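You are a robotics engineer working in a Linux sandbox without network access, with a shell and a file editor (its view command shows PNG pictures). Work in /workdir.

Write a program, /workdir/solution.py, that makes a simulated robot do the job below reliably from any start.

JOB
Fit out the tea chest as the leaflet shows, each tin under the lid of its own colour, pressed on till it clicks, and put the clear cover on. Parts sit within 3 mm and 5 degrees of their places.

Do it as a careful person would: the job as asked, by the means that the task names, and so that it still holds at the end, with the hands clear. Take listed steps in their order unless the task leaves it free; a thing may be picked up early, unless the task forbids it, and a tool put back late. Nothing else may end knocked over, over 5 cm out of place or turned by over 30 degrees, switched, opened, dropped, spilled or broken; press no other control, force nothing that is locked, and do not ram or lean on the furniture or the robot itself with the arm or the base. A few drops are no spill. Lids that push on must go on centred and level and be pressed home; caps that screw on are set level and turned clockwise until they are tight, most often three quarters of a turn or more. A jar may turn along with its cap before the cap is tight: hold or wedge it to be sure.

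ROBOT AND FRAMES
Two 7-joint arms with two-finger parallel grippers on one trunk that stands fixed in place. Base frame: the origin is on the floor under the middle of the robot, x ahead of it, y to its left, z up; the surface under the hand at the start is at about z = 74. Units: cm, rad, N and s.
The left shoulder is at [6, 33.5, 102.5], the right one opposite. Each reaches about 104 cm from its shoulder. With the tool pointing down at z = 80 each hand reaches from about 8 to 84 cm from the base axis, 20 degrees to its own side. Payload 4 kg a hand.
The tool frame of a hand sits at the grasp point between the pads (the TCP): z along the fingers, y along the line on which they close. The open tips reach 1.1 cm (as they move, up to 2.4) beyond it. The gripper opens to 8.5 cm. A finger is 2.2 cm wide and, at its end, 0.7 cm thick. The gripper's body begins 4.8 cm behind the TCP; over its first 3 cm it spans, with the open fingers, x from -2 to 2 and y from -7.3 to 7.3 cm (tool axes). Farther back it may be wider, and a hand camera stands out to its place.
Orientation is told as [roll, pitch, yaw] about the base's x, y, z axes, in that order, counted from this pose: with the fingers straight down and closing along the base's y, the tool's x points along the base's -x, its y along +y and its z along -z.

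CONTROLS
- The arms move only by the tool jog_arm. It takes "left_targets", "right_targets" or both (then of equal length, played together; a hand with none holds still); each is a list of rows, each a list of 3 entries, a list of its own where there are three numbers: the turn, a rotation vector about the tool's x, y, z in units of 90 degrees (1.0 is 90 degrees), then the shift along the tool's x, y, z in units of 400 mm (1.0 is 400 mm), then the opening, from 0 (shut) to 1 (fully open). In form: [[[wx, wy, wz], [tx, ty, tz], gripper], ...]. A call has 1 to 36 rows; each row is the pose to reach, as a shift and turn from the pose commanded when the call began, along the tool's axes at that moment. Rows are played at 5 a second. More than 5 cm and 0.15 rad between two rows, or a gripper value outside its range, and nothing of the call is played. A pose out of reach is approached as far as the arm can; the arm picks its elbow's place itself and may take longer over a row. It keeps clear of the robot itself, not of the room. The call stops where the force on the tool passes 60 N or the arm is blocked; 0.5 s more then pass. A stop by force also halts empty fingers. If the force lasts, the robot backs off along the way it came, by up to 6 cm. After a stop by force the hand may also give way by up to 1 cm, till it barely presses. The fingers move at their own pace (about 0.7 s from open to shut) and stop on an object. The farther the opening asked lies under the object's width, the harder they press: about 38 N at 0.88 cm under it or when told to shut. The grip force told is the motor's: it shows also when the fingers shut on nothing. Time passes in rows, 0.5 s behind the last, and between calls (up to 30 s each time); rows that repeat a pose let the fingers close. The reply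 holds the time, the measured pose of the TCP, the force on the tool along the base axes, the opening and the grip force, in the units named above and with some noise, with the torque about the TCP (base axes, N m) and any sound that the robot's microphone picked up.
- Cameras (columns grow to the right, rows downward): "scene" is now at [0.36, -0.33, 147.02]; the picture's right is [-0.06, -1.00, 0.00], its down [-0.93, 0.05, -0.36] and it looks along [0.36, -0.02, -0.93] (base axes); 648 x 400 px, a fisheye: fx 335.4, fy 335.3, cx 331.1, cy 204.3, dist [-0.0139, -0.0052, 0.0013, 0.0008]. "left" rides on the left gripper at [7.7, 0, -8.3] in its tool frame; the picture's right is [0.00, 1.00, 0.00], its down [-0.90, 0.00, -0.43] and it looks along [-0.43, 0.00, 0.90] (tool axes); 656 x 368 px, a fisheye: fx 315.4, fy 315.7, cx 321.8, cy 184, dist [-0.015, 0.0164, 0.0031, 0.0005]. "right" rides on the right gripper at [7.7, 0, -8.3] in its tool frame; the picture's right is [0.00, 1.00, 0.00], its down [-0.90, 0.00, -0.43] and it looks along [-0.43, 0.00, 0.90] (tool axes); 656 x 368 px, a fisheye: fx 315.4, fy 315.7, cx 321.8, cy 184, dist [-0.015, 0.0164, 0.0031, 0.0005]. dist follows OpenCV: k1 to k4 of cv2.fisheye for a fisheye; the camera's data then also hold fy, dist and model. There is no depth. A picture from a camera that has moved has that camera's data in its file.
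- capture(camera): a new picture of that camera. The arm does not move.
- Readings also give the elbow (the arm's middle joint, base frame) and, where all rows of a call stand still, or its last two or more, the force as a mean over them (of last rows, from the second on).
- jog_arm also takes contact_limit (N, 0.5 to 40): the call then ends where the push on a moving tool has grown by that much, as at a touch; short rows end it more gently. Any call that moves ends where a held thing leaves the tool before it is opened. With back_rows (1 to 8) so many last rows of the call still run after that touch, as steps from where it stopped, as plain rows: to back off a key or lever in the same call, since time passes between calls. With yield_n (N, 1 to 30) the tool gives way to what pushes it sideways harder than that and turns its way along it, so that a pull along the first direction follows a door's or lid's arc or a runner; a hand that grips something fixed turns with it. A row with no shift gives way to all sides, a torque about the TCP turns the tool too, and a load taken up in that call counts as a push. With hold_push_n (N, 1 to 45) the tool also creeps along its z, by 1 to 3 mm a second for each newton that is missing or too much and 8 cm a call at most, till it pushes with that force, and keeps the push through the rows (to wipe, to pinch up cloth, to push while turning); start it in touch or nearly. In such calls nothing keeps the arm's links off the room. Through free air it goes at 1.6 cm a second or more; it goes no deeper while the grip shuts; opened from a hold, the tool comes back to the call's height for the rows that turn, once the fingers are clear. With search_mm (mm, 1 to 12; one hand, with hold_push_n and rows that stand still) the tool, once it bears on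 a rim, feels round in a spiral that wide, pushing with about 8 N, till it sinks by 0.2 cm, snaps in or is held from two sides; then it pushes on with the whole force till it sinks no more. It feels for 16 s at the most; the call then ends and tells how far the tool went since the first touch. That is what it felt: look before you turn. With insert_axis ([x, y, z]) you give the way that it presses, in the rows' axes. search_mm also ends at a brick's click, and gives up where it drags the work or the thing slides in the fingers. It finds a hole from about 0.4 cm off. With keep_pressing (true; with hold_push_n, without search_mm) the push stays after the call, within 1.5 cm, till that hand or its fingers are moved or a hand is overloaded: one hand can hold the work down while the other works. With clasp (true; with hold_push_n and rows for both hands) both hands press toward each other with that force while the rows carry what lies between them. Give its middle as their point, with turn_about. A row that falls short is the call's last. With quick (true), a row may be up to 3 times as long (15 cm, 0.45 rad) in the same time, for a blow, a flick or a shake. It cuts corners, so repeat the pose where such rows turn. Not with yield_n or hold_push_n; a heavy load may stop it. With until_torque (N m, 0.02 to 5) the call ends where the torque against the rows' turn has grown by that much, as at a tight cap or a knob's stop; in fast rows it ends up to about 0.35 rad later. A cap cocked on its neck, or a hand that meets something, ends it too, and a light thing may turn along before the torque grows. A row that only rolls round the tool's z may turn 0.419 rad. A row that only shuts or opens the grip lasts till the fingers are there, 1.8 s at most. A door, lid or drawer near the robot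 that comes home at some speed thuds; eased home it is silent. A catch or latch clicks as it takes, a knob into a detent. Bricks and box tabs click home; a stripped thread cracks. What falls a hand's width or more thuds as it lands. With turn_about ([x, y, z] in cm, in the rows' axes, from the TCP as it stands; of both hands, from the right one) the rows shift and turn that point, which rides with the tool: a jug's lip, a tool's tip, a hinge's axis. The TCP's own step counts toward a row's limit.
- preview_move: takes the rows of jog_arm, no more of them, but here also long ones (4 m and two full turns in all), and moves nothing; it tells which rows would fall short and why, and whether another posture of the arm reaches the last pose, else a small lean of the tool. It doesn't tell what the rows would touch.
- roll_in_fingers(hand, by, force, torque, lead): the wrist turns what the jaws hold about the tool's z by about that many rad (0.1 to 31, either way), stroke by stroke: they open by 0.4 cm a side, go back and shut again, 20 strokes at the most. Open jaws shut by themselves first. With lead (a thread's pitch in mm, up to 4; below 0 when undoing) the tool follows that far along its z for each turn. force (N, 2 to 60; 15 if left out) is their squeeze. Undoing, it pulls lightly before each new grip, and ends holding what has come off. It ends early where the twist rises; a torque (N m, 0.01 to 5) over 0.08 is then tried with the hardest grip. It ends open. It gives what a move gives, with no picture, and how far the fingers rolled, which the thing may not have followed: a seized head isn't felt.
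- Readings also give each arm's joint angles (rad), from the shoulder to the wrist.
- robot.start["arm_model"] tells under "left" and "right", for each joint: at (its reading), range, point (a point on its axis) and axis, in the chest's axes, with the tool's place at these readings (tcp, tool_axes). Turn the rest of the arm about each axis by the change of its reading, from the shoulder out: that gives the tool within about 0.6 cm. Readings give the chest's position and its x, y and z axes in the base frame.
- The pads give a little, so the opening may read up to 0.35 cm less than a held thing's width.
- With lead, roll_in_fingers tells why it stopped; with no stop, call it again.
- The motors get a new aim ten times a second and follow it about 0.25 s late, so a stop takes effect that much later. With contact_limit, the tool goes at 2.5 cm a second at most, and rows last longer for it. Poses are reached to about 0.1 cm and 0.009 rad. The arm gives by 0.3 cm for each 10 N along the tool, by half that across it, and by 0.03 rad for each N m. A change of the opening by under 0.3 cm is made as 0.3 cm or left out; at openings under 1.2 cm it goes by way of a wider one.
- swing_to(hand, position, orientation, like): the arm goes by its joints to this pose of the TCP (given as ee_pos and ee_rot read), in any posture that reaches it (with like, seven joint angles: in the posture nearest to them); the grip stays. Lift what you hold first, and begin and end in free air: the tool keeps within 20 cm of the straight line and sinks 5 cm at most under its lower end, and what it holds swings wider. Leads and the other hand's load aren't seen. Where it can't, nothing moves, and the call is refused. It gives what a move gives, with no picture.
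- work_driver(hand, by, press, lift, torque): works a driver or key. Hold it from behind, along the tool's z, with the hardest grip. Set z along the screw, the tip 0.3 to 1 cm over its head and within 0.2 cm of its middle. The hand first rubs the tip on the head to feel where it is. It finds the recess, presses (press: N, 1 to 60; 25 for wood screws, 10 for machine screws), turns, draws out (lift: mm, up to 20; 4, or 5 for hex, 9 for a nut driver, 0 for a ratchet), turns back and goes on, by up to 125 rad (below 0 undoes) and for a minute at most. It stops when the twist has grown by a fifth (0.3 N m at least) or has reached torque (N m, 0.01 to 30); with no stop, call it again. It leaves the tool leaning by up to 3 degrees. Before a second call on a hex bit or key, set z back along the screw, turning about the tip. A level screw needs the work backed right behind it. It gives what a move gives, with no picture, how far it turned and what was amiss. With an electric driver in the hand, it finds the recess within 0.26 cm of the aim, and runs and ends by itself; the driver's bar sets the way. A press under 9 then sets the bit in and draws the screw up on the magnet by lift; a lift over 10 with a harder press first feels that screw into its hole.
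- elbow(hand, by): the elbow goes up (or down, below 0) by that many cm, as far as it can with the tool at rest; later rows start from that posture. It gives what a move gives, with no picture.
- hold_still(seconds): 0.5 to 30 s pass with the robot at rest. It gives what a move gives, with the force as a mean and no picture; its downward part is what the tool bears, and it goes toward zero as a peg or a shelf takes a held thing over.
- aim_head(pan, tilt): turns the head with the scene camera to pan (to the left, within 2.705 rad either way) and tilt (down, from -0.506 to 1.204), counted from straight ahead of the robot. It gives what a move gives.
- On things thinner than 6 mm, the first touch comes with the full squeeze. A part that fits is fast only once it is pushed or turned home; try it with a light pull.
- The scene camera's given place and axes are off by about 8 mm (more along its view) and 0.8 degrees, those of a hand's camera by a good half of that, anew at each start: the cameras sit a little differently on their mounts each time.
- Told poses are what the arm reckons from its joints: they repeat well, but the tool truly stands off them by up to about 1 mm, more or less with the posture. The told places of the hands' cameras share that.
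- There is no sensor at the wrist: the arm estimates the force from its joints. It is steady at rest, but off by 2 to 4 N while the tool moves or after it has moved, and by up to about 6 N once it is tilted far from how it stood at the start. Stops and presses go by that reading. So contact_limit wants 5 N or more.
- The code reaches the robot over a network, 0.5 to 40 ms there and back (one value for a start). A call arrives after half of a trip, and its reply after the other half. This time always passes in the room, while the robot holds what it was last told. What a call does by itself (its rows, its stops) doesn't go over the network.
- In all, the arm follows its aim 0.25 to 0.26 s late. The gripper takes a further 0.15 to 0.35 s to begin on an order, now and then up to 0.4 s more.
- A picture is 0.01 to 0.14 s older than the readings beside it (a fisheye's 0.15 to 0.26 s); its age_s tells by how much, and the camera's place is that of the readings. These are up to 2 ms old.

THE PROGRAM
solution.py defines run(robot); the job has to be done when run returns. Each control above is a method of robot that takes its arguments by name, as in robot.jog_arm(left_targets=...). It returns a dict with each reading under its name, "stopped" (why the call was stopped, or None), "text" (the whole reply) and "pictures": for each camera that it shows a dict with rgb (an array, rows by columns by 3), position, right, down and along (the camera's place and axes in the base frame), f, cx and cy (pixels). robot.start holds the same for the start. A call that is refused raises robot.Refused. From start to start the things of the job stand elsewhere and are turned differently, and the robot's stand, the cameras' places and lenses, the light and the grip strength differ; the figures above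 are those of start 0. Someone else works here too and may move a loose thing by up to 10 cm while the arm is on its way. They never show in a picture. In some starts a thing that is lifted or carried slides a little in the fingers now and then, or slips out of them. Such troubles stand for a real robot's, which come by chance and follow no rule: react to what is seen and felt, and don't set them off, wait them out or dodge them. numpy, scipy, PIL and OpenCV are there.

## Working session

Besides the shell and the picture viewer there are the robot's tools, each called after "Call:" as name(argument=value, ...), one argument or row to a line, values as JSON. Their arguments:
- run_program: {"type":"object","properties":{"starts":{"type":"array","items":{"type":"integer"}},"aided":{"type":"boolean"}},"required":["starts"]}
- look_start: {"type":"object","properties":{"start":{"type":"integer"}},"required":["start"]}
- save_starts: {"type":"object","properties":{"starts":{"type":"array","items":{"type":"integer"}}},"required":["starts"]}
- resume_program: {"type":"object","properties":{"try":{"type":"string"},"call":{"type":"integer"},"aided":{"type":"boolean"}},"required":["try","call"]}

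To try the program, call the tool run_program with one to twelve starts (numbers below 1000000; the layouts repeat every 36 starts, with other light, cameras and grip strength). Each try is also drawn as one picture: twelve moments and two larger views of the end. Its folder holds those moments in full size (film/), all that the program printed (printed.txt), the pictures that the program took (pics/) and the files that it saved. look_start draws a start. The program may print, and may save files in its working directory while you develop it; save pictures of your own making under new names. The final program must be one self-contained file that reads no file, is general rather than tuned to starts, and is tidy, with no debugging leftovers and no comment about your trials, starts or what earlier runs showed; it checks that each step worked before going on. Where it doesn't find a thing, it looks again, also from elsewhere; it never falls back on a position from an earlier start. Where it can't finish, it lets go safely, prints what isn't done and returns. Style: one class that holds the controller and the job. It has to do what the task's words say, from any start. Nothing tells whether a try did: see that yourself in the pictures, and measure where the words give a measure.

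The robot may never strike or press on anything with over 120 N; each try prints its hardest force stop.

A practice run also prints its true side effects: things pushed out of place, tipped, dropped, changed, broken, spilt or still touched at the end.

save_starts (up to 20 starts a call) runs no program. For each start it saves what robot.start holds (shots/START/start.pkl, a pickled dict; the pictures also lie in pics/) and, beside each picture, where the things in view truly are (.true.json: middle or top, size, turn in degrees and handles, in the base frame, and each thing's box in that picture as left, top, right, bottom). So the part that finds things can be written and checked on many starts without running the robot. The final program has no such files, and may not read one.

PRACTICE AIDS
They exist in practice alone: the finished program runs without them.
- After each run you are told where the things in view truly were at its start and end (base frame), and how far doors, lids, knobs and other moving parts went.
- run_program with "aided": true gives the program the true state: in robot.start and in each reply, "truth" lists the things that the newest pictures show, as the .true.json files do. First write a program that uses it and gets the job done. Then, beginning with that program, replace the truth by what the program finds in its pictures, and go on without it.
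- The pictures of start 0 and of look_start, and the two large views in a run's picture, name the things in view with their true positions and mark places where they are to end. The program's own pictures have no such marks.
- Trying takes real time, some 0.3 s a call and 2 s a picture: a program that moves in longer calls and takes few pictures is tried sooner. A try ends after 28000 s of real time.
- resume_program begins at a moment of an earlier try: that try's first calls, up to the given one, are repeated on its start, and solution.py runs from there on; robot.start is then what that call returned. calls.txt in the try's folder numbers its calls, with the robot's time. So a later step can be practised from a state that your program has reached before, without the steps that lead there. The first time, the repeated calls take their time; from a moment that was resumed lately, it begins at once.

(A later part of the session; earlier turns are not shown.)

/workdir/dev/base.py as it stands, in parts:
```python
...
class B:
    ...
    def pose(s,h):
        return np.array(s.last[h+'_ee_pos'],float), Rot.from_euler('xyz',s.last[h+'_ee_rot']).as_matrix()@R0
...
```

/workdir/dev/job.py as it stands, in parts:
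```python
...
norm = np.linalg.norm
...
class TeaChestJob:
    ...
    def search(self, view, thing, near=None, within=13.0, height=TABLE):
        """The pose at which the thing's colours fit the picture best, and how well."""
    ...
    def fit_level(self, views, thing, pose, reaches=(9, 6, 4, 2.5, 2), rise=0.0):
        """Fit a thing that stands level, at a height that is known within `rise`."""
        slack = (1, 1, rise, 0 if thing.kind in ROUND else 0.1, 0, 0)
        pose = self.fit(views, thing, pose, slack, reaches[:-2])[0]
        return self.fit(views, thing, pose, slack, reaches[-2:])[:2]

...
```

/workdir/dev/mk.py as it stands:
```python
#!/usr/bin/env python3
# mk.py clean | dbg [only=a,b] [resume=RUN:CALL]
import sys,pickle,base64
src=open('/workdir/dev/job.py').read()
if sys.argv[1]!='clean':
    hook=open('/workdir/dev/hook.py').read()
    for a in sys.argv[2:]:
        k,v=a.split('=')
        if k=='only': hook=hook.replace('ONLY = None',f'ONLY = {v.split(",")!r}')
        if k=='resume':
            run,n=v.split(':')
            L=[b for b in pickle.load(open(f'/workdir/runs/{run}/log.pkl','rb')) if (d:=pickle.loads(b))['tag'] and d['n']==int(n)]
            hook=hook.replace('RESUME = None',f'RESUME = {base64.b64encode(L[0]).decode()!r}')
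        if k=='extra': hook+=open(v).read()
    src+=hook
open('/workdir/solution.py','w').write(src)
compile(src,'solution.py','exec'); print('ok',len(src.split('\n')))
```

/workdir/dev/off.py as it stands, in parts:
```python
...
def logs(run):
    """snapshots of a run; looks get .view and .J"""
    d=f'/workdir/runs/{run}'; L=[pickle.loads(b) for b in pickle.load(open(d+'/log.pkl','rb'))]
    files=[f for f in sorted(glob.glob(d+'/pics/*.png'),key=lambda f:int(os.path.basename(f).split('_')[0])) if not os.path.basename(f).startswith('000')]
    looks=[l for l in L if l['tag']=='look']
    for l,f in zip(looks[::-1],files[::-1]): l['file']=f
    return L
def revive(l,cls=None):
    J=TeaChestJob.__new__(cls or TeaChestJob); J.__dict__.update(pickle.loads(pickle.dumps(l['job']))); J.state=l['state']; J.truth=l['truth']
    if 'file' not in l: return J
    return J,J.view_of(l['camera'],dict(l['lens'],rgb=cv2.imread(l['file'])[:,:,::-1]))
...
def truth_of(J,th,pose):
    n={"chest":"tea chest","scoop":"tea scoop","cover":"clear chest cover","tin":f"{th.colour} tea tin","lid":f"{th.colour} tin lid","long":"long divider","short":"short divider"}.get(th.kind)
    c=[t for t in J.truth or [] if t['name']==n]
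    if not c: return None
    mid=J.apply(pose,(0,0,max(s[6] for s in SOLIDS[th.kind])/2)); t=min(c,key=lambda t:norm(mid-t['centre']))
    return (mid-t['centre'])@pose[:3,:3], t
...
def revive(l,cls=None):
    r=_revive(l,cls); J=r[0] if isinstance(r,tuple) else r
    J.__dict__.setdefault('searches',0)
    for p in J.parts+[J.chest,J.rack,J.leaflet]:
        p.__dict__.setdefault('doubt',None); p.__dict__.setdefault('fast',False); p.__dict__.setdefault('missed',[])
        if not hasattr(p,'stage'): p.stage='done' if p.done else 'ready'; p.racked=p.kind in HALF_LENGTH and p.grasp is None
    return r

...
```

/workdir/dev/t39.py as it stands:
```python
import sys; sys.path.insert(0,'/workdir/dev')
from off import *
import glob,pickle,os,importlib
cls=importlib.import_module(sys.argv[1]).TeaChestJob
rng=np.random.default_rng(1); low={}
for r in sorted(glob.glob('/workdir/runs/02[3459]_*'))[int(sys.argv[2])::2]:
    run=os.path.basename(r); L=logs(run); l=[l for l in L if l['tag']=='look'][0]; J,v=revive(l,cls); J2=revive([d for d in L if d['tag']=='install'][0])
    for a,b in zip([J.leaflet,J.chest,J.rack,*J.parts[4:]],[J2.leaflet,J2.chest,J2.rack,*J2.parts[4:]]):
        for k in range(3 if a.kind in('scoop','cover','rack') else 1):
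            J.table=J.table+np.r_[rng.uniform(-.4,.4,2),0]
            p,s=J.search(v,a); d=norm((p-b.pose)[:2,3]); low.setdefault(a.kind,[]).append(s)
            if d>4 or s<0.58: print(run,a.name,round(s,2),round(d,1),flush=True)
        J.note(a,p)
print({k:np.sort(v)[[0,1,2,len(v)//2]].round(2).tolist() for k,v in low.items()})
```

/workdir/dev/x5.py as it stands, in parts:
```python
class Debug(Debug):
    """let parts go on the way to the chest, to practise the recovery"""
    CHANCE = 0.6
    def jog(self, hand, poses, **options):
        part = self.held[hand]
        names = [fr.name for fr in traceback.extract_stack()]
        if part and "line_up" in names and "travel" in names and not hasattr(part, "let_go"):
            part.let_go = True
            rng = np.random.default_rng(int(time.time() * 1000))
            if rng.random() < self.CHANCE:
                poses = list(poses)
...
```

```bash
cd /workdir; cat > dev/t40.py <<'P'
import sys; sys.path.insert(0,'/workdir/dev')
from off import *
import glob,pickle,os,job_v8
out=[]
for r in sorted(glob.glob('/workdir/runs/02[3459]_*')):
    run=os.path.basename(r); L=logs(run); cur=None
    for l in L:
        if l['tag']=='install': cur=l['part']
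        if l['tag']=='look' and cur=='scoop' and l['who']=='approach':
            J,v=revive(l); p,s=J.search(v,J.scoop,J.scoop.pose[:3,3]); p2,sh=J.fit_level([v],J.scoop,p,(14,9,6,4,2.5,2))
            e=truth_of(J,J.scoop,p2); out.append((round(float(s),2),round(float(sh),2),round(float(norm(e[0][:2])),2) if e else None,run))
for o in sorted(out)[:6]: print(o)
print(len(out),'max err',sorted(o[2] for o in out if o[2] is not None)[-4:])
P
timeout 570 python3 dev/t40.py; awk '/\[30\]/,/\[45\]/' runs/029_start49/log.txt | grep -v "^    fit\|^    search " | cut -c1-220; awk '/\[71\]/,/\[145\]/' runs/029_start49/log.txt | grep -v "^    fit\|^    search \|survey" | cut -c1-220
```

```text
(0.25, 0.32, 0.51, '023_start45')
(0.81, 0.93, 0.2, '023_start46')
(0.85, 0.89, 0.12, '023_start43')
(0.88, 0.9, 0.1, '024_start12')
(0.89, 0.73, 0.05, '025_start22')
(0.89, 0.73, 0.12, '024_start44')
42 max err [0.2, 0.2, 0.23, 0.51]
  [30] look left (approach)
    plan short divider left cost 5.2 pick (67.14 22.28 80.14 | -88.1 -0.0 0.0)
  [31] t68 grab>travel 6  L [67.07 22.35 82.83] [-0.005, 0.002, -1.533] F[0.9, -1.2, 0.1] w1.89 g0.2
  [32] t69 grab>move 6 {'contact_limit': 10} L [67.13 22.22 80.12] [0.001, 0.002, -1.543] F[1.2, -0.3, 0.2] w1.89 g0.0
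  [33] t71 grab>set_opening 2  L [67.12 22.23 80.12] [0.002, 0.002, -1.541] F[1.2, -0.4, 0.4] w0.51 g38.7
  [34] t72 pick>move 3  L [67.21 22.24 82.18] [0.004, 0.002, -1.543] F[-0.6, 0.3, -1.2] w0.0 g17.3
  [35] t72 holds>move 2  L [67.23 22.26 82.84] [0.006, 0.002, -1.543] F[0.0, 0.5, -0.5] w0.0 g32.7  !! stopped in row 1 (left hand): the held thing left the tool
LOST short divider call 35 at (67.23 22.26 82.84 | 91.6 -0.1 179.7)
    plan short divider left cost 5.2 pick (67.14 22.28 80.14 | -88.1 -0.0 0.0)
  [36] t75 approach>travel 7  L [66.72 20.6  88.92] [0.002, 0.302, -1.537] F[-0.7, -0.1, -0.5] w8.52 g0.1
  [37] look left (approach)
    plan short divider left cost 5.1 pick (67.12 22.32 80.14 | -88.3 -0.0 0.0)
  [38] t78 grab>travel 6  L [67.14 22.29 82.76] [-0.007, -0.004, -1.539] F[0.1, -1.0, -0.7] w1.95 g0.0
  [39] t79 grab>move 6 {'contact_limit': 10} L [67.1  22.33 80.09] [0.002, -0.004, -1.54] F[-0.1, -0.9, -0.2] w1.95 g0.1
  [40] t81 grab>set_opening 2  L [67.1  22.32 80.1 ] [0.002, 0.005, -1.539] F[-0.1, -0.9, 0.3] w0.48 g38.3
  [41] t82 pick>move 3  L [67.12 22.37 82.2 ] [0.002, 0.005, -1.539] F[0.3, 0.2, -0.5] w0.48 g38.5
  [42] t85 line_up>travel 14  L [56.49  1.65 84.97] [0.002, -0.002, -1.688] F[0.7, 1.0, -1.0] w0.48 g38.6
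  [43] look left (line_up)
  [44] t86 lower>move 2  L [56.51  1.74 84.14] [0.002, -0.002, -1.679] F[1.1, 1.2, 0.1] w0.48 g38.7
  [45] t92 place>lower 24 {'contact_limit': 8} L [56.59  1.61 79.01] [0.002, 0.005, -1.681] F[-0.3, -0.6, 5.7] w0.48 g38.5
  [71] t135 grab>move 6 {'contact_limit': 10} L [73.01 22.42 80.1 ] [0.0, 0.0, -1.544] F[0.8, 0.3, 0.1] w1.89 g0.1
  [72] t136 grab>set_opening 2  L [73.03 22.49 80.11] [0.0, 0.0, -1.544] F[0.9, 0.5, -0.5] w0.48 g38.8
  [73] t137 pick>move 3  L [73.02 22.54 82.16] [-0.002, 0.0, -1.544] F[1.1, 0.6, -1.0] w0.48 g38.4
  [74] t139 line_up>travel 18  L [66.92 18.44 86.4 ] [0.004, -0.005, -1.571] F[1.3, -0.9, 0.0] w0.0 g32.9  !! stopped in row 6 (left hand): the held thing left the tool
  [75] t140 holds>move 2  L [66.96 18.5  90.4 ] [0.002, -0.005, -1.571] F[-0.1, -0.9, 0.6] w0.0 g33.2
LOST short divider call 75 at (66.96 18.50 90.40 | 90.0 0.3 179.9)
    search_fallen short divider 0.62 (73.08 21.76 77.74 | 90.9 1.2 126.8) err[-0.16 -0.04 -1.57] -1.1deg truetilt 46
   FOUND short divider call 83 tilt 127 (73.08 21.56 77.75 | 90.9 1.2 126.8) err[-0.16 -0.24 -1.57] -1.1deg truetilt 46
   FETCH left cost 15.2 w0.5 o1.7 g2.5 z[ 0.42 -0.01 -0.91] pass 2.2
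  [84] t182 grab>travel 14  L [70.65 23.39 83.7 ] [-0.424, 0.022, 1.583] F[0.7, 1.2, 0.6] w1.68 g0.1
  [85] t185 grab>move 10 {'contact_limit': 10} L [72.56 23.36 79.97] [-0.433, 0.023, 1.587] F[0.0, 0.6, 0.4] w1.68 g0.0  !! stopped in row 10 (left hand): touch
  [86] t186 grab>move 3  L [70.53 23.45 83.77] [-0.426, 0.015, 1.586] F[0.7, 0.5, -0.3] w1.68 g0.1
   MISSED short divider call 86
    search_fallen short divider 0.67 (75.74 21.72 76.22 | -88.4 -0.1 90.4) err[-0.36 -0.12 -1.29] -0.4deg truetilt 70
   FOUND short divider call 94 tilt 90 (72.36 21.03 76.20 | -88.4 -0.1 -89.6) err[-0.34 -0.72 -1.29] -0.4deg truetilt 70
   FETCH left cost 12.3 w3.4 o5.8 g2.7 z[ 0.01 -0.   -1.  ] pass 0.7
  [95] t220 grab>travel 7  L [73.94 24.63 83.36] [0.011, -0.002, -1.548] F[-0.2, -1.2, -0.6] w5.85 g0.1
  [96] t223 grab>move 10 {'contact_limit': 10} L [73.92 24.63 78.42] [0.009, -0.002, -1.539] F[0.2, -0.1, 1.5] w5.85 g0.1
  [97] t227 grab>set_opening 2  L [73.95 24.66 78.38] [0.009, -0.002, -1.538] F[1.1, -0.7, 0.9] w2.43 g0.5
  [98] t229 grab>set_opening 2  L [73.95 24.66 78.38] [0.009, -0.002, -1.538] F[0.0, -1.1, 1.2] w5.85 g0.1
  [99] t230 grab>move 3  L [73.94 24.71 83.46] [0.007, 0.0, -1.546] F[-0.4, -0.5, 0.1] w5.85 g0.1
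   MISSED short divider call 99
    search_fallen short divider 0.46 (72.80 21.37 80.43 | 77.5 -0.2 -178.6) err[-0.04 -0.12  0.13] 0.5deg
   FOUND short divider call 107 tilt 1 (72.72 21.40 77.03 | 77.5 -0.2 1.4) err[-0.04 -0.12  0.13] 0.5deg
   SHOVE left cost -1.0 from [73.9  18.05 82.41] z[ 0.34 -0.06 -0.94] by [-5.    8.66]
  [108] t261 shove>travel 23  L [73.83 18.11 86.35] [0.006, 0.347, 2.969] F[0.9, 1.2, -0.1] w0.0 g32.0
  [109] t263 shove>move 8 {'contact_limit': 10} L [73.89 17.95 82.46] [-0.005, 0.351, 2.965] F[0.6, -0.2, 0.3] w0.0 g32.5
  [110] t269 shove>move 26 {'contact_limit': 10} L [68.95 26.83 82.41] [-0.005, 0.352, 2.965] F[-0.4, -0.1, 0.2] w0.0 g32.3
  [111] t270 shove>move 3  L [69.89 25.07 86.34] [-0.007, 0.351, 2.963] F[0.8, 0.7, 0.2] w0.0 g32.5
    search_fallen short divider 0.83 (69.60 22.09 76.81 | -102.2 -0.4 -85.4) err[ 0.06 -0.07 -0.15] -0.2deg truetilt 90
   FOUND short divider call 119 tilt 95 (72.87 21.18 77.08 | -102.2 -0.4 94.6) err[ 0.02 -0.26 -0.15] -0.2deg truetilt 90
   FETCH left cost 9.3 w3.4 o5.8 g2.3 z[ 0.13  0.23 -0.96] pass 1.0
  [120] t307 grab>travel 22  L [69.22 22.83 86.33] [-0.187, -0.019, 2.529] F[0.7, 0.5, 0.2] w5.85 g0.1
  [121] t310 grab>travel 12  L [70.3  19.92 83.85] [-0.079, -0.256, 1.386] F[0.7, 0.4, 0.1] w5.85 g0.0
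  [122] t313 grab>move 10 {'contact_limit': 10} L [70.93 21.04 79.07] [-0.087, -0.258, 1.38] F[0.1, 0.6, 0.3] w5.85 g0.0
  [123] t314 grab>set_opening 2  L [70.93 21.05 79.06] [-0.087, -0.258, 1.38] F[0.6, 0.9, 0.3] w3.39 g35.4
  [124] t315 pick>move 3  L [70.98 21.02 81.13] [-0.087, -0.258, 1.38] F[0.5, -0.1, 0.6] w3.39 g35.6
  [125] t322 hand_over>travel 30  L [57.31  0.55 85.9 ] [0.733, -0.548, -2.948] F[1.0, -0.8, -0.6] w3.39 g35.9
  [126] t325 grab>travel 15  R [ 55.05 -10.92  93.13] [-0.866, -0.183, -2.965] F[-0.8, -0.8, 0.6] w2.91 g0.1
  [127] t329 grab>move 18 {'contact_limit': 10} R [52.84 -4.4  87.47] [-0.866, -0.183, -2.965] F[-0.8, 0.7, 0.8] w2.91 g0.1
  [128] t331 grab>set_opening 2  R [52.81 -4.28 87.57] [-0.857, -0.178, -2.958] F[-1.8, 2.2, 4.0] w0.57 g38.8
  [129] t332 hand_over>set_opening 2  L [57.34  0.5  85.92] [0.733, -0.553, -2.943] F[0.4, -1.2, -0.3] w5.01 g0.1
  [130] t335 hand_over>move 9  L [59.61  7.18 91.62] [0.733, -0.552, -2.941] F[-1.1, 0.4, -0.7] w5.01 g0.2
  [131] t338 park>travel 17  L [41.08 51.03 97.05] [0.002, -0.002, 3.138] F[1.1, -0.9, 0.3] w5.01 g0.1
  [132] t343 put_down>travel 19  R [ 51.42 -46.51  82.1 ] [-0.005, 0.258, -2.881] F[-1.2, 2.2, 0.6] w0.48 g38.3
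  [133] t347 put_down>move 14 {'contact_limit': 12} R [ 51.53 -46.45  77.7 ] [-0.002, 0.265, -2.882] F[-0.6, 2.5, 0.4] w0.48 g38.7  !! stopped in row 14 (right hand): touch
  [134] t348 release>set_opening 2  R [ 51.52 -46.4   77.69] [0.002, 0.263, -2.88] F[-0.8, 3.2, -1.1] w1.47 g0.1
  [135] t349 release>move 3  R [ 51.5  -46.45  81.17] [0.004, 0.265, -2.88] F[-0.4, 3.2, -1.3] w1.47 g0.0
  [136] t352 park>travel 10  R [ 40.98 -50.99  97.03] [-0.004, 0.003, 3.138] F[-0.6, 1.7, -1.2] w1.47 g0.1
    search_fallen short divider 0.64 (56.92 -44.91 74.15 | -165.2 -0.3 -1.4) err[0.04 0.05 0.15] -0.2deg
   FOUND short divider call 144 tilt 0 (56.75 -45.00 74.00 | -165.2 -0.0 -0.0) err[-0.15 -0.    0.  ] -0.2deg
    plan short divider right cost 0.9 pick (56.75 -45.00 78.34 | -165.2 -0.0 0.0)
  [145] t379 approach>travel 26  R [ 55.08 -45.05  88.5 ] [0.0, 0.298, -2.881] F[0.5, 3.7, -1.2] w8.52 g0.0
```

```bash
cd /workdir
sed -i 's/CHANCE = 0.6/CHANCE = 0.35/' dev/x5.py; python3 dev/mk.py dbg extra=/workdir/dev/x5.py
```

```text
ok 1965
```

Call:
run_program(
  starts=[72,73,74,75,76,77],
  aided=true,
)

```text
start 72: the program ran to its end; ended at 981 s after 495 calls; force stops 0; side effects: none; picture: runs/030_start72/film.png
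truly, at the start (base frame, cm): tea chest middle [50.7, 1.6, 76.1], turned -79.0 degrees; short divider middle [61.6, 26.9, 77.5], turned -91.0 degrees; short divider middle [64.6, 26.9, 77.5], turned -91.0 degrees; short divider middle [67.6, 26.8, 77.5], turned -91.0 degrees; long divider middle [70.6, 26.7, 77.5], turned -91.0 degrees; red tea tin middle [56.3, 53.4, 76.6], turned -92.0 degrees; green tea tin middle [30.5, 16.1, 76.6], turned 10.0 degrees; yellow tea tin middle [28.3, 41.0, 76.6], turned 19.0 degrees; blue tea tin middle [50.2, 34.6, 76.6], turned -108.0 degrees; white tea tin middle [54.9, 22.3, 76.6], turned 67.0 degrees; purple tea tin middle [56.4, 44.7, 76.6], turned 112.0 degrees; tea scoop middle [69.8, 6.8, 75.1], turned -161.0 degrees; clear chest cover middle [79.7, -35.7, 77.0], turned 78.0 degrees; red tin lid middle [45.9, -39.9, 74.6], turned -133.0 degrees; green tin lid middle [62.5, -49.6, 74.6], turned 58.0 degrees; yellow tin lid middle [41.2, -23.0, 74.6], turned 61.0 degrees
truly, at the end (base frame, cm): tea chest middle [50.7, 1.6, 76.1], turned -79.0 degrees; short divider middle [49.6, 7.0, 76.4], turned -169.0 degrees; short divider middle [50.9, 0.6, 76.4], turned -169.0 degrees; short divider middle [52.1, -5.8, 76.4], turned -169.0 degrees; long divider middle [50.3, 3.3, 76.4], turned -79.0 degrees; red tea tin middle [52.1, 10.9, 77.3], turned -156.0 degrees; green tea tin middle [53.5, 4.5, 77.3], turned 16.0 degrees; yellow tea tin middle [54.7, -2.0, 77.3], turned 20.0 degrees; blue tea tin middle [45.8, 9.6, 77.3], turned -142.0 degrees; white tea tin middle [47.2, 3.2, 77.3], turned 47.0 degrees; purple tea tin middle [48.4, -3.2, 77.3], turned 57.0 degrees; tea scoop middle [52.7, -8.4, 75.8], turned -79.0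 degrees; clear chest cover middle [50.7, 1.6, 79.8], turned 101.0 degrees; red tin lid middle [52.1, 10.9, 79.6], turned -82.0 degrees; green tin lid middle [53.5, 4.5, 79.6], turned 113.0 degrees; yellow tin lid middle [54.7, -2.0, 79.6], turned -108.0 degrees
Traceback SWING call 119
The tea chest is fitted out.
calls 495 cpu 142 robot time 980.6

start 73: the program ran to its end; ended at 89 s after 46 calls; force stops 0; side effects: none; picture: runs/030_start73/film.png
truly, at the start (base frame, cm): tea chest middle [45.4, -7.0, 76.1], turned 16.0 degrees; short divider middle [71.4, 27.2, 77.5], turned -91.0 degrees; short divider middle [74.4, 27.1, 77.5], turned -91.0 degrees; short divider middle [77.4, 27.1, 77.5], turned -91.0 degrees; long divider middle [80.4, 27.0, 77.5], turned -91.0 degrees; red tea tin middle [62.9, 19.8, 76.6], turned 146.0 degrees; green tea tin middle [36.4, 13.1, 76.6], turned -74.0 degrees; yellow tea tin middle [47.6, 21.4, 76.6], turned 11.0 degrees; blue tea tin middle [46.3, 37.4, 76.6], turned -65.0 degrees; white tea tin middle [60.8, 37.8, 76.6], turned 45.0 degrees; purple tea tin middle [77.3, 5.8, 76.6], turned -143.0 degrees; tea scoop middle [71.7, -5.6, 75.1], turned 114.0 degrees; clear chest cover middle [83.3, -39.7, 77.0], turned -110.0 degrees; red tin lid middle [60.7, -46.4, 74.6], turned 47.0 degrees; green tin lid middle [62.5, -35.9, 74.6], turned -64.0 degrees; yellow tin lid middle [54.8, -26.4, 74.6], turned -87.0 degrees
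truly, at the end (base frame, cm): tea chest middle [45.4, -7.0, 76.1], turned 16.0 degrees; short divider middle [71.4, 27.2, 77.5], turned -91.0 degrees; short divider middle [74.4, 27.1, 77.5], turned -91.0 degrees; short divider middle [77.4, 27.1, 77.5], turned -91.0 degrees; long divider middle [80.4, 27.0, 77.5], turned -91.0 degrees; red tea tin middle [62.9, 19.8, 76.6], turned 146.0 degrees; green tea tin middle [36.4, 13.1, 76.6], turned -74.0 degrees; yellow tea tin middle [47.6, 21.4, 76.6], turned 11.0 degrees; blue tea tin middle [46.3, 37.4, 76.6], turned -65.0 degrees; white tea tin middle [60.8, 37.8, 76.6], turned 45.0 degrees; purple tea tin middle [77.3, 5.8, 76.6], turned -143.0 degrees; tea scoop middle [71.7, -5.6, 75.1], turned 114.0 degrees; clear chest cover middle [83.3, -39.7, 77.0], turned -110.0 degrees; red tin lid middle [60.7, -46.4, 74.6], turned 47.0 degrees; green tin lid middle [62.5, -35.9, 74.6], turned -64.0 degrees; yellow tin lid middle [54.8, -26.4, 74.6], turned -87.0 degrees
Stopped: the chest could not be measured
Not done: short divider, short divider, short divider, long divider, red tin, green tin, yellow tin, blue tin, white tin, purple tin, red lid, green lid, yellow lid, blue lid, white lid, purple lid, scoop, cover
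calls 46 cpu 8 robot time 89.5

start 74: the program ran to its end; ended at 1117 s after 546 calls; force stops 0; side effects: none; picture: runs/030_start74/film.png
truly, at the start (base frame, cm): tea chest middle [56.7, 1.7, 76.1], turned -91.0 degrees; short divider middle [59.9, 35.3, 77.5], turned -90.0 degrees; short divider middle [62.9, 35.3, 77.5], turned -90.0 degrees; short divider middle [65.9, 35.3, 77.5], turned -90.0 degrees; long divider middle [68.9, 35.3, 77.5], turned -90.0 degrees; red tea tin middle [47.1, 23.7, 76.6], turned 65.0 degrees; green tea tin middle [71.2, 11.4, 76.6], turned 95.0 degrees; yellow tea tin middle [32.3, 32.0, 76.6], turned 28.0 degrees; blue tea tin middle [35.5, 12.5, 76.6], turned -63.0 degrees; white tea tin middle [74.0, 2.0, 76.6], turned 16.0 degrees; purple tea tin middle [41.9, 39.3, 76.6], turned 105.0 degrees; tea scoop middle [61.4, -18.1, 75.1], turned 47.0 degrees; clear chest cover middle [79.6, -40.1, 77.0], turned 153.0 degrees; red tin lid middle [39.7, -33.2, 74.6], turned 17.0 degrees; green tin lid middle [48.5, -41.4, 74.6], turned 162.0 degrees; yellow tin lid middle [49.5, -18.5, 74.6], turned -90.0 degrees
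truly, at the end (base frame, cm): tea chest middle [56.7, 1.7, 76.1], turned -91.0 degrees; short divider middle [56.8, 7.3, 76.4], turned -1.0 degrees; short divider middle [56.7, 0.8, 76.4], turned 179.0 degrees; short divider middle [56.6, -5.7, 76.4], turned 179.0 degrees; long divider middle [56.8, 3.6, 76.4], turned -91.0 degrees; red tea tin middle [60.1, 10.6, 77.3], turned 46.0 degrees; green tea tin middle [60.0, 4.0, 77.3], turned 85.0 degrees; yellow tea tin middle [59.9, -2.4, 77.3], turned -12.0 degrees; blue tea tin middle [53.7, 10.7, 77.3], turned -50.0 degrees; white tea tin middle [53.5, 4.1, 77.3], turned 157.0 degrees; purple tea tin middle [53.4, -2.4, 77.3], turned 58.0 degrees; tea scoop middle [56.4, -8.4, 75.8], turned -91.0 degrees; clear chest cover middle [56.7, 1.6, 79.8], turned 89.0 degrees; red tin lid middle [60.1, 10.6, 79.6], turned 27.0 degrees; green tin lid middle [60.0, 4.0, 79.6], turned -146.0 degrees; yellow tin lid middle [59.9, -2.4, 79.6], turned -103.0 degrees
The tea chest is fitted out.
calls 546 cpu 188 robot time 1117.4

start 75: the program ran to its end; ended at 1512 s after 653 calls; force stops 0; side effects: none; picture: runs/030_start75/film.png
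truly, at the start (base frame, cm): tea chest middle [58.0, 3.4, 76.1], turned -95.0 degrees; short divider middle [64.0, 31.8, 77.5], turned -90.0 degrees; short divider middle [67.0, 31.8, 77.5], turned -90.0 degrees; short divider middle [70.0, 31.8, 77.5], turned -90.0 degrees; long divider middle [73.0, 31.8, 77.5], turned -90.0 degrees; red tea tin middle [38.0, 7.6, 76.6], turned 20.0 degrees; green tea tin middle [57.3, 25.6, 76.6], turned -174.0 degrees; yellow tea tin middle [28.4, 24.9, 76.6], turned -15.0 degrees; blue tea tin middle [47.0, 52.6, 76.6], turned 179.0 degrees; white tea tin middle [54.1, 38.7, 76.6], turned 176.0 degrees; purple tea tin middle [40.8, 22.4, 76.6], turned -12.0 degrees; tea scoop middle [72.3, -3.2, 75.1], turned -4.0 degrees; clear chest cover middle [74.4, -35.7, 77.0], turned 93.0 degrees; red tin lid middle [58.8, -28.3, 74.6], turned 83.0 degrees; green tin lid middle [49.1, -33.8, 74.6], turned -132.0 degrees; yellow tin lid middle [36.6, -3.6, 74.6], turned -103.0 degrees
truly, at the end (base frame, cm): tea chest middle [58.0, 3.4, 76.1], turned -95.0 degrees; short divider middle [58.5, 8.9, 76.4], turned 175.0 degrees; short divider middle [57.9, 2.5, 76.4], turned 175.0 degrees; short divider middle [57.4, -4.0, 76.4], turned 175.0 degrees; long divider middle [58.1, 5.2, 76.4], turned -95.0 degrees; red tea tin middle [62.1, 12.0, 77.3], turned 44.0 degrees; green tea tin middle [61.3, 5.5, 77.3], turned 177.0 degrees; yellow tea tin middle [61.0, -0.9, 77.3], turned -30.0 degrees; blue tea tin middle [55.6, 12.4, 77.3], turned 123.0 degrees; white tea tin middle [55.1, 6.1, 77.3], turned 142.0 degrees; purple tea tin middle [54.4, -0.4, 77.3], turned -26.0 degrees; tea scoop middle [57.0, -6.8, 75.8], turned -95.0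 degrees; clear chest cover middle [58.0, 3.5, 79.8], turned 85.0 degrees; red tin lid middle [62.1, 12.0, 79.6], turned 74.0 degrees; green tin lid middle [61.4, 5.5, 79.7], turned -93.0 degrees; yellow tin lid middle [61.0, -0.9, 79.6], turned -119.0 degrees
The tea chest is fitted out.
calls 653 cpu 370 robot time 1511.8

start 76: the program ran to its end; ended at 1003 s after 513 calls; force stops 0; side effects: none; picture: runs/030_start76/film.png
truly, at the start (base frame, cm): tea chest middle [62.5, -3.0, 76.1], turned -90.0 degrees; short divider middle [71.1, 22.8, 77.5], turned -90.0 degrees; short divider middle [74.1, 22.8, 77.5], turned -90.0 degrees; short divider middle [77.1, 22.7, 77.5], turned -90.0 degrees; long divider middle [80.1, 22.7, 77.5], turned -90.0 degrees; red tea tin middle [63.9, 36.8, 76.6], turned 146.0 degrees; green tea tin middle [61.0, 26.0, 76.6], turned 156.0 degrees; yellow tea tin middle [44.8, 47.5, 76.6], turned -56.0 degrees; blue tea tin middle [53.6, 38.2, 76.6], turned -126.0 degrees; white tea tin middle [40.3, 23.1, 76.6], turned -76.0 degrees; purple tea tin middle [42.1, 5.1, 76.6], turned -145.0 degrees; tea scoop middle [53.4, -26.6, 75.1], turned -10.0 degrees; clear chest cover middle [84.4, -40.9, 77.0], turned -18.0 degrees; red tin lid middle [47.9, -45.5, 74.6], turned -4.0 degrees; green tin lid middle [59.6, -48.5, 74.6], turned -84.0 degrees; yellow tin lid middle [42.6, -3.8, 74.6], turned -107.0 degrees
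truly, at the end (base frame, cm): tea chest middle [62.5, -3.0, 76.1], turned -90.0 degrees; short divider middle [62.5, 2.6, 76.4], turned 180.0 degrees; short divider middle [62.5, -3.9, 76.4], turned 180.0 degrees; short divider middle [62.5, -10.4, 76.4], turned 180.0 degrees; long divider middle [62.5, -1.1, 76.4], turned -90.0 degrees; blue tea tin middle [59.4, 6.0, 77.3], turned -168.0 degrees; white tea tin middle [59.4, -0.6, 77.3], turned -90.0 degrees; purple tea tin middle [59.3, -7.2, 77.3], turned -142.0 degrees; tea scoop middle [62.5, -13.1, 75.8], turned -90.0 degrees; clear chest cover middle [62.5, -3.0, 79.8], turned 90.0 degrees; red tin lid middle [65.9, 5.9, 79.6], turned 48.0 degrees; green tin lid middle [65.8, -0.6, 79.6], turned -47.0 degrees; yellow tin lid middle [65.9, -7.1, 79.6], turned -124.0 degrees; blue tin lid middle [59.4, 6.0, 79.6], turned 102.0 degrees; white tin lid middle [59.4, -0.6, 79.6], turned -71.0 degrees; purple tin lid middle [59.3, -7.2, 79.6], turned 73.0 degrees
The tea chest is fitted out.
calls 513 cpu 147 robot time 1002.6

start 77: the program ran to its end; ended at 1534 s after 712 calls; force stops 0; side effects: none; picture: runs/030_start77/film.png
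truly, at the start (base frame, cm): tea chest middle [57.5, 2.0, 76.1], turned -90.0 degrees; short divider middle [66.0, 32.0, 77.5], turned -90.0 degrees; short divider middle [69.0, 32.0, 77.5], turned -90.0 degrees; short divider middle [72.0, 32.0, 77.5], turned -90.0 degrees; long divider middle [75.0, 32.0, 77.5], turned -90.0 degrees; red tea tin middle [62.7, 51.5, 76.6], turned 27.0 degrees; green tea tin middle [42.2, 14.6, 76.6], turned -139.0 degrees; yellow tea tin middle [40.7, 42.4, 76.6], turned -76.0 degrees; blue tea tin middle [84.8, 38.9, 76.6], turned 132.0 degrees; white tea tin middle [53.2, 31.9, 76.6], turned 19.0 degrees; purple tea tin middle [61.1, 20.3, 76.6], turned -81.0 degrees; tea scoop middle [70.8, 2.3, 75.1], turned -26.0 degrees; clear chest cover middle [80.1, -40.3, 77.0], turned -2.0 degrees; red tin lid middle [45.0, -46.5, 74.6], turned -10.0 degrees; green tin lid middle [58.0, -29.5, 74.6], turned 41.0 degrees; yellow tin lid middle [44.1, 1.9, 74.6], turned -87.0 degrees
truly, at the end (base frame, cm): tea chest middle [57.5, 2.0, 76.1], turned -90.0 degrees; short divider middle [57.5, 7.6, 76.4], turned -180.0 degrees; short divider middle [57.6, 1.1, 76.4], turned -180.0 degrees; short divider middle [57.5, -5.4, 76.4], turned 0.0 degrees; long divider middle [57.5, 3.8, 76.4], turned -90.0 degrees; red tea tin middle [60.8, 10.9, 77.3], turned 58.0 degrees; green tea tin middle [60.8, 4.5, 77.3], turned -149.0 degrees; yellow tea tin middle [60.8, -2.2, 77.3], turned -134.0 degrees; blue tea tin middle [54.3, 10.9, 77.3], turned 104.0 degrees; white tea tin middle [54.3, 4.4, 77.3], turned -15.0 degrees; purple tea tin middle [54.3, -2.1, 77.3], turned -114.0 degrees; tea scoop middle [57.4, -8.0, 75.8], turned -90.0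 degrees; clear chest cover middle [57.6, 2.0, 79.8], turned 90.0 degrees; red tin lid middle [60.8, 10.9, 79.6], turned 41.0 degrees; green tin lid middle [60.8, 4.5, 79.6], turned 72.0 degrees; yellow tin lid middle [60.8, -2.2, 79.6], turned -101.0 degrees
Traceback SWING call 153
The tea chest is fitted out.
calls 712 cpu 274 robot time 1534.4
```

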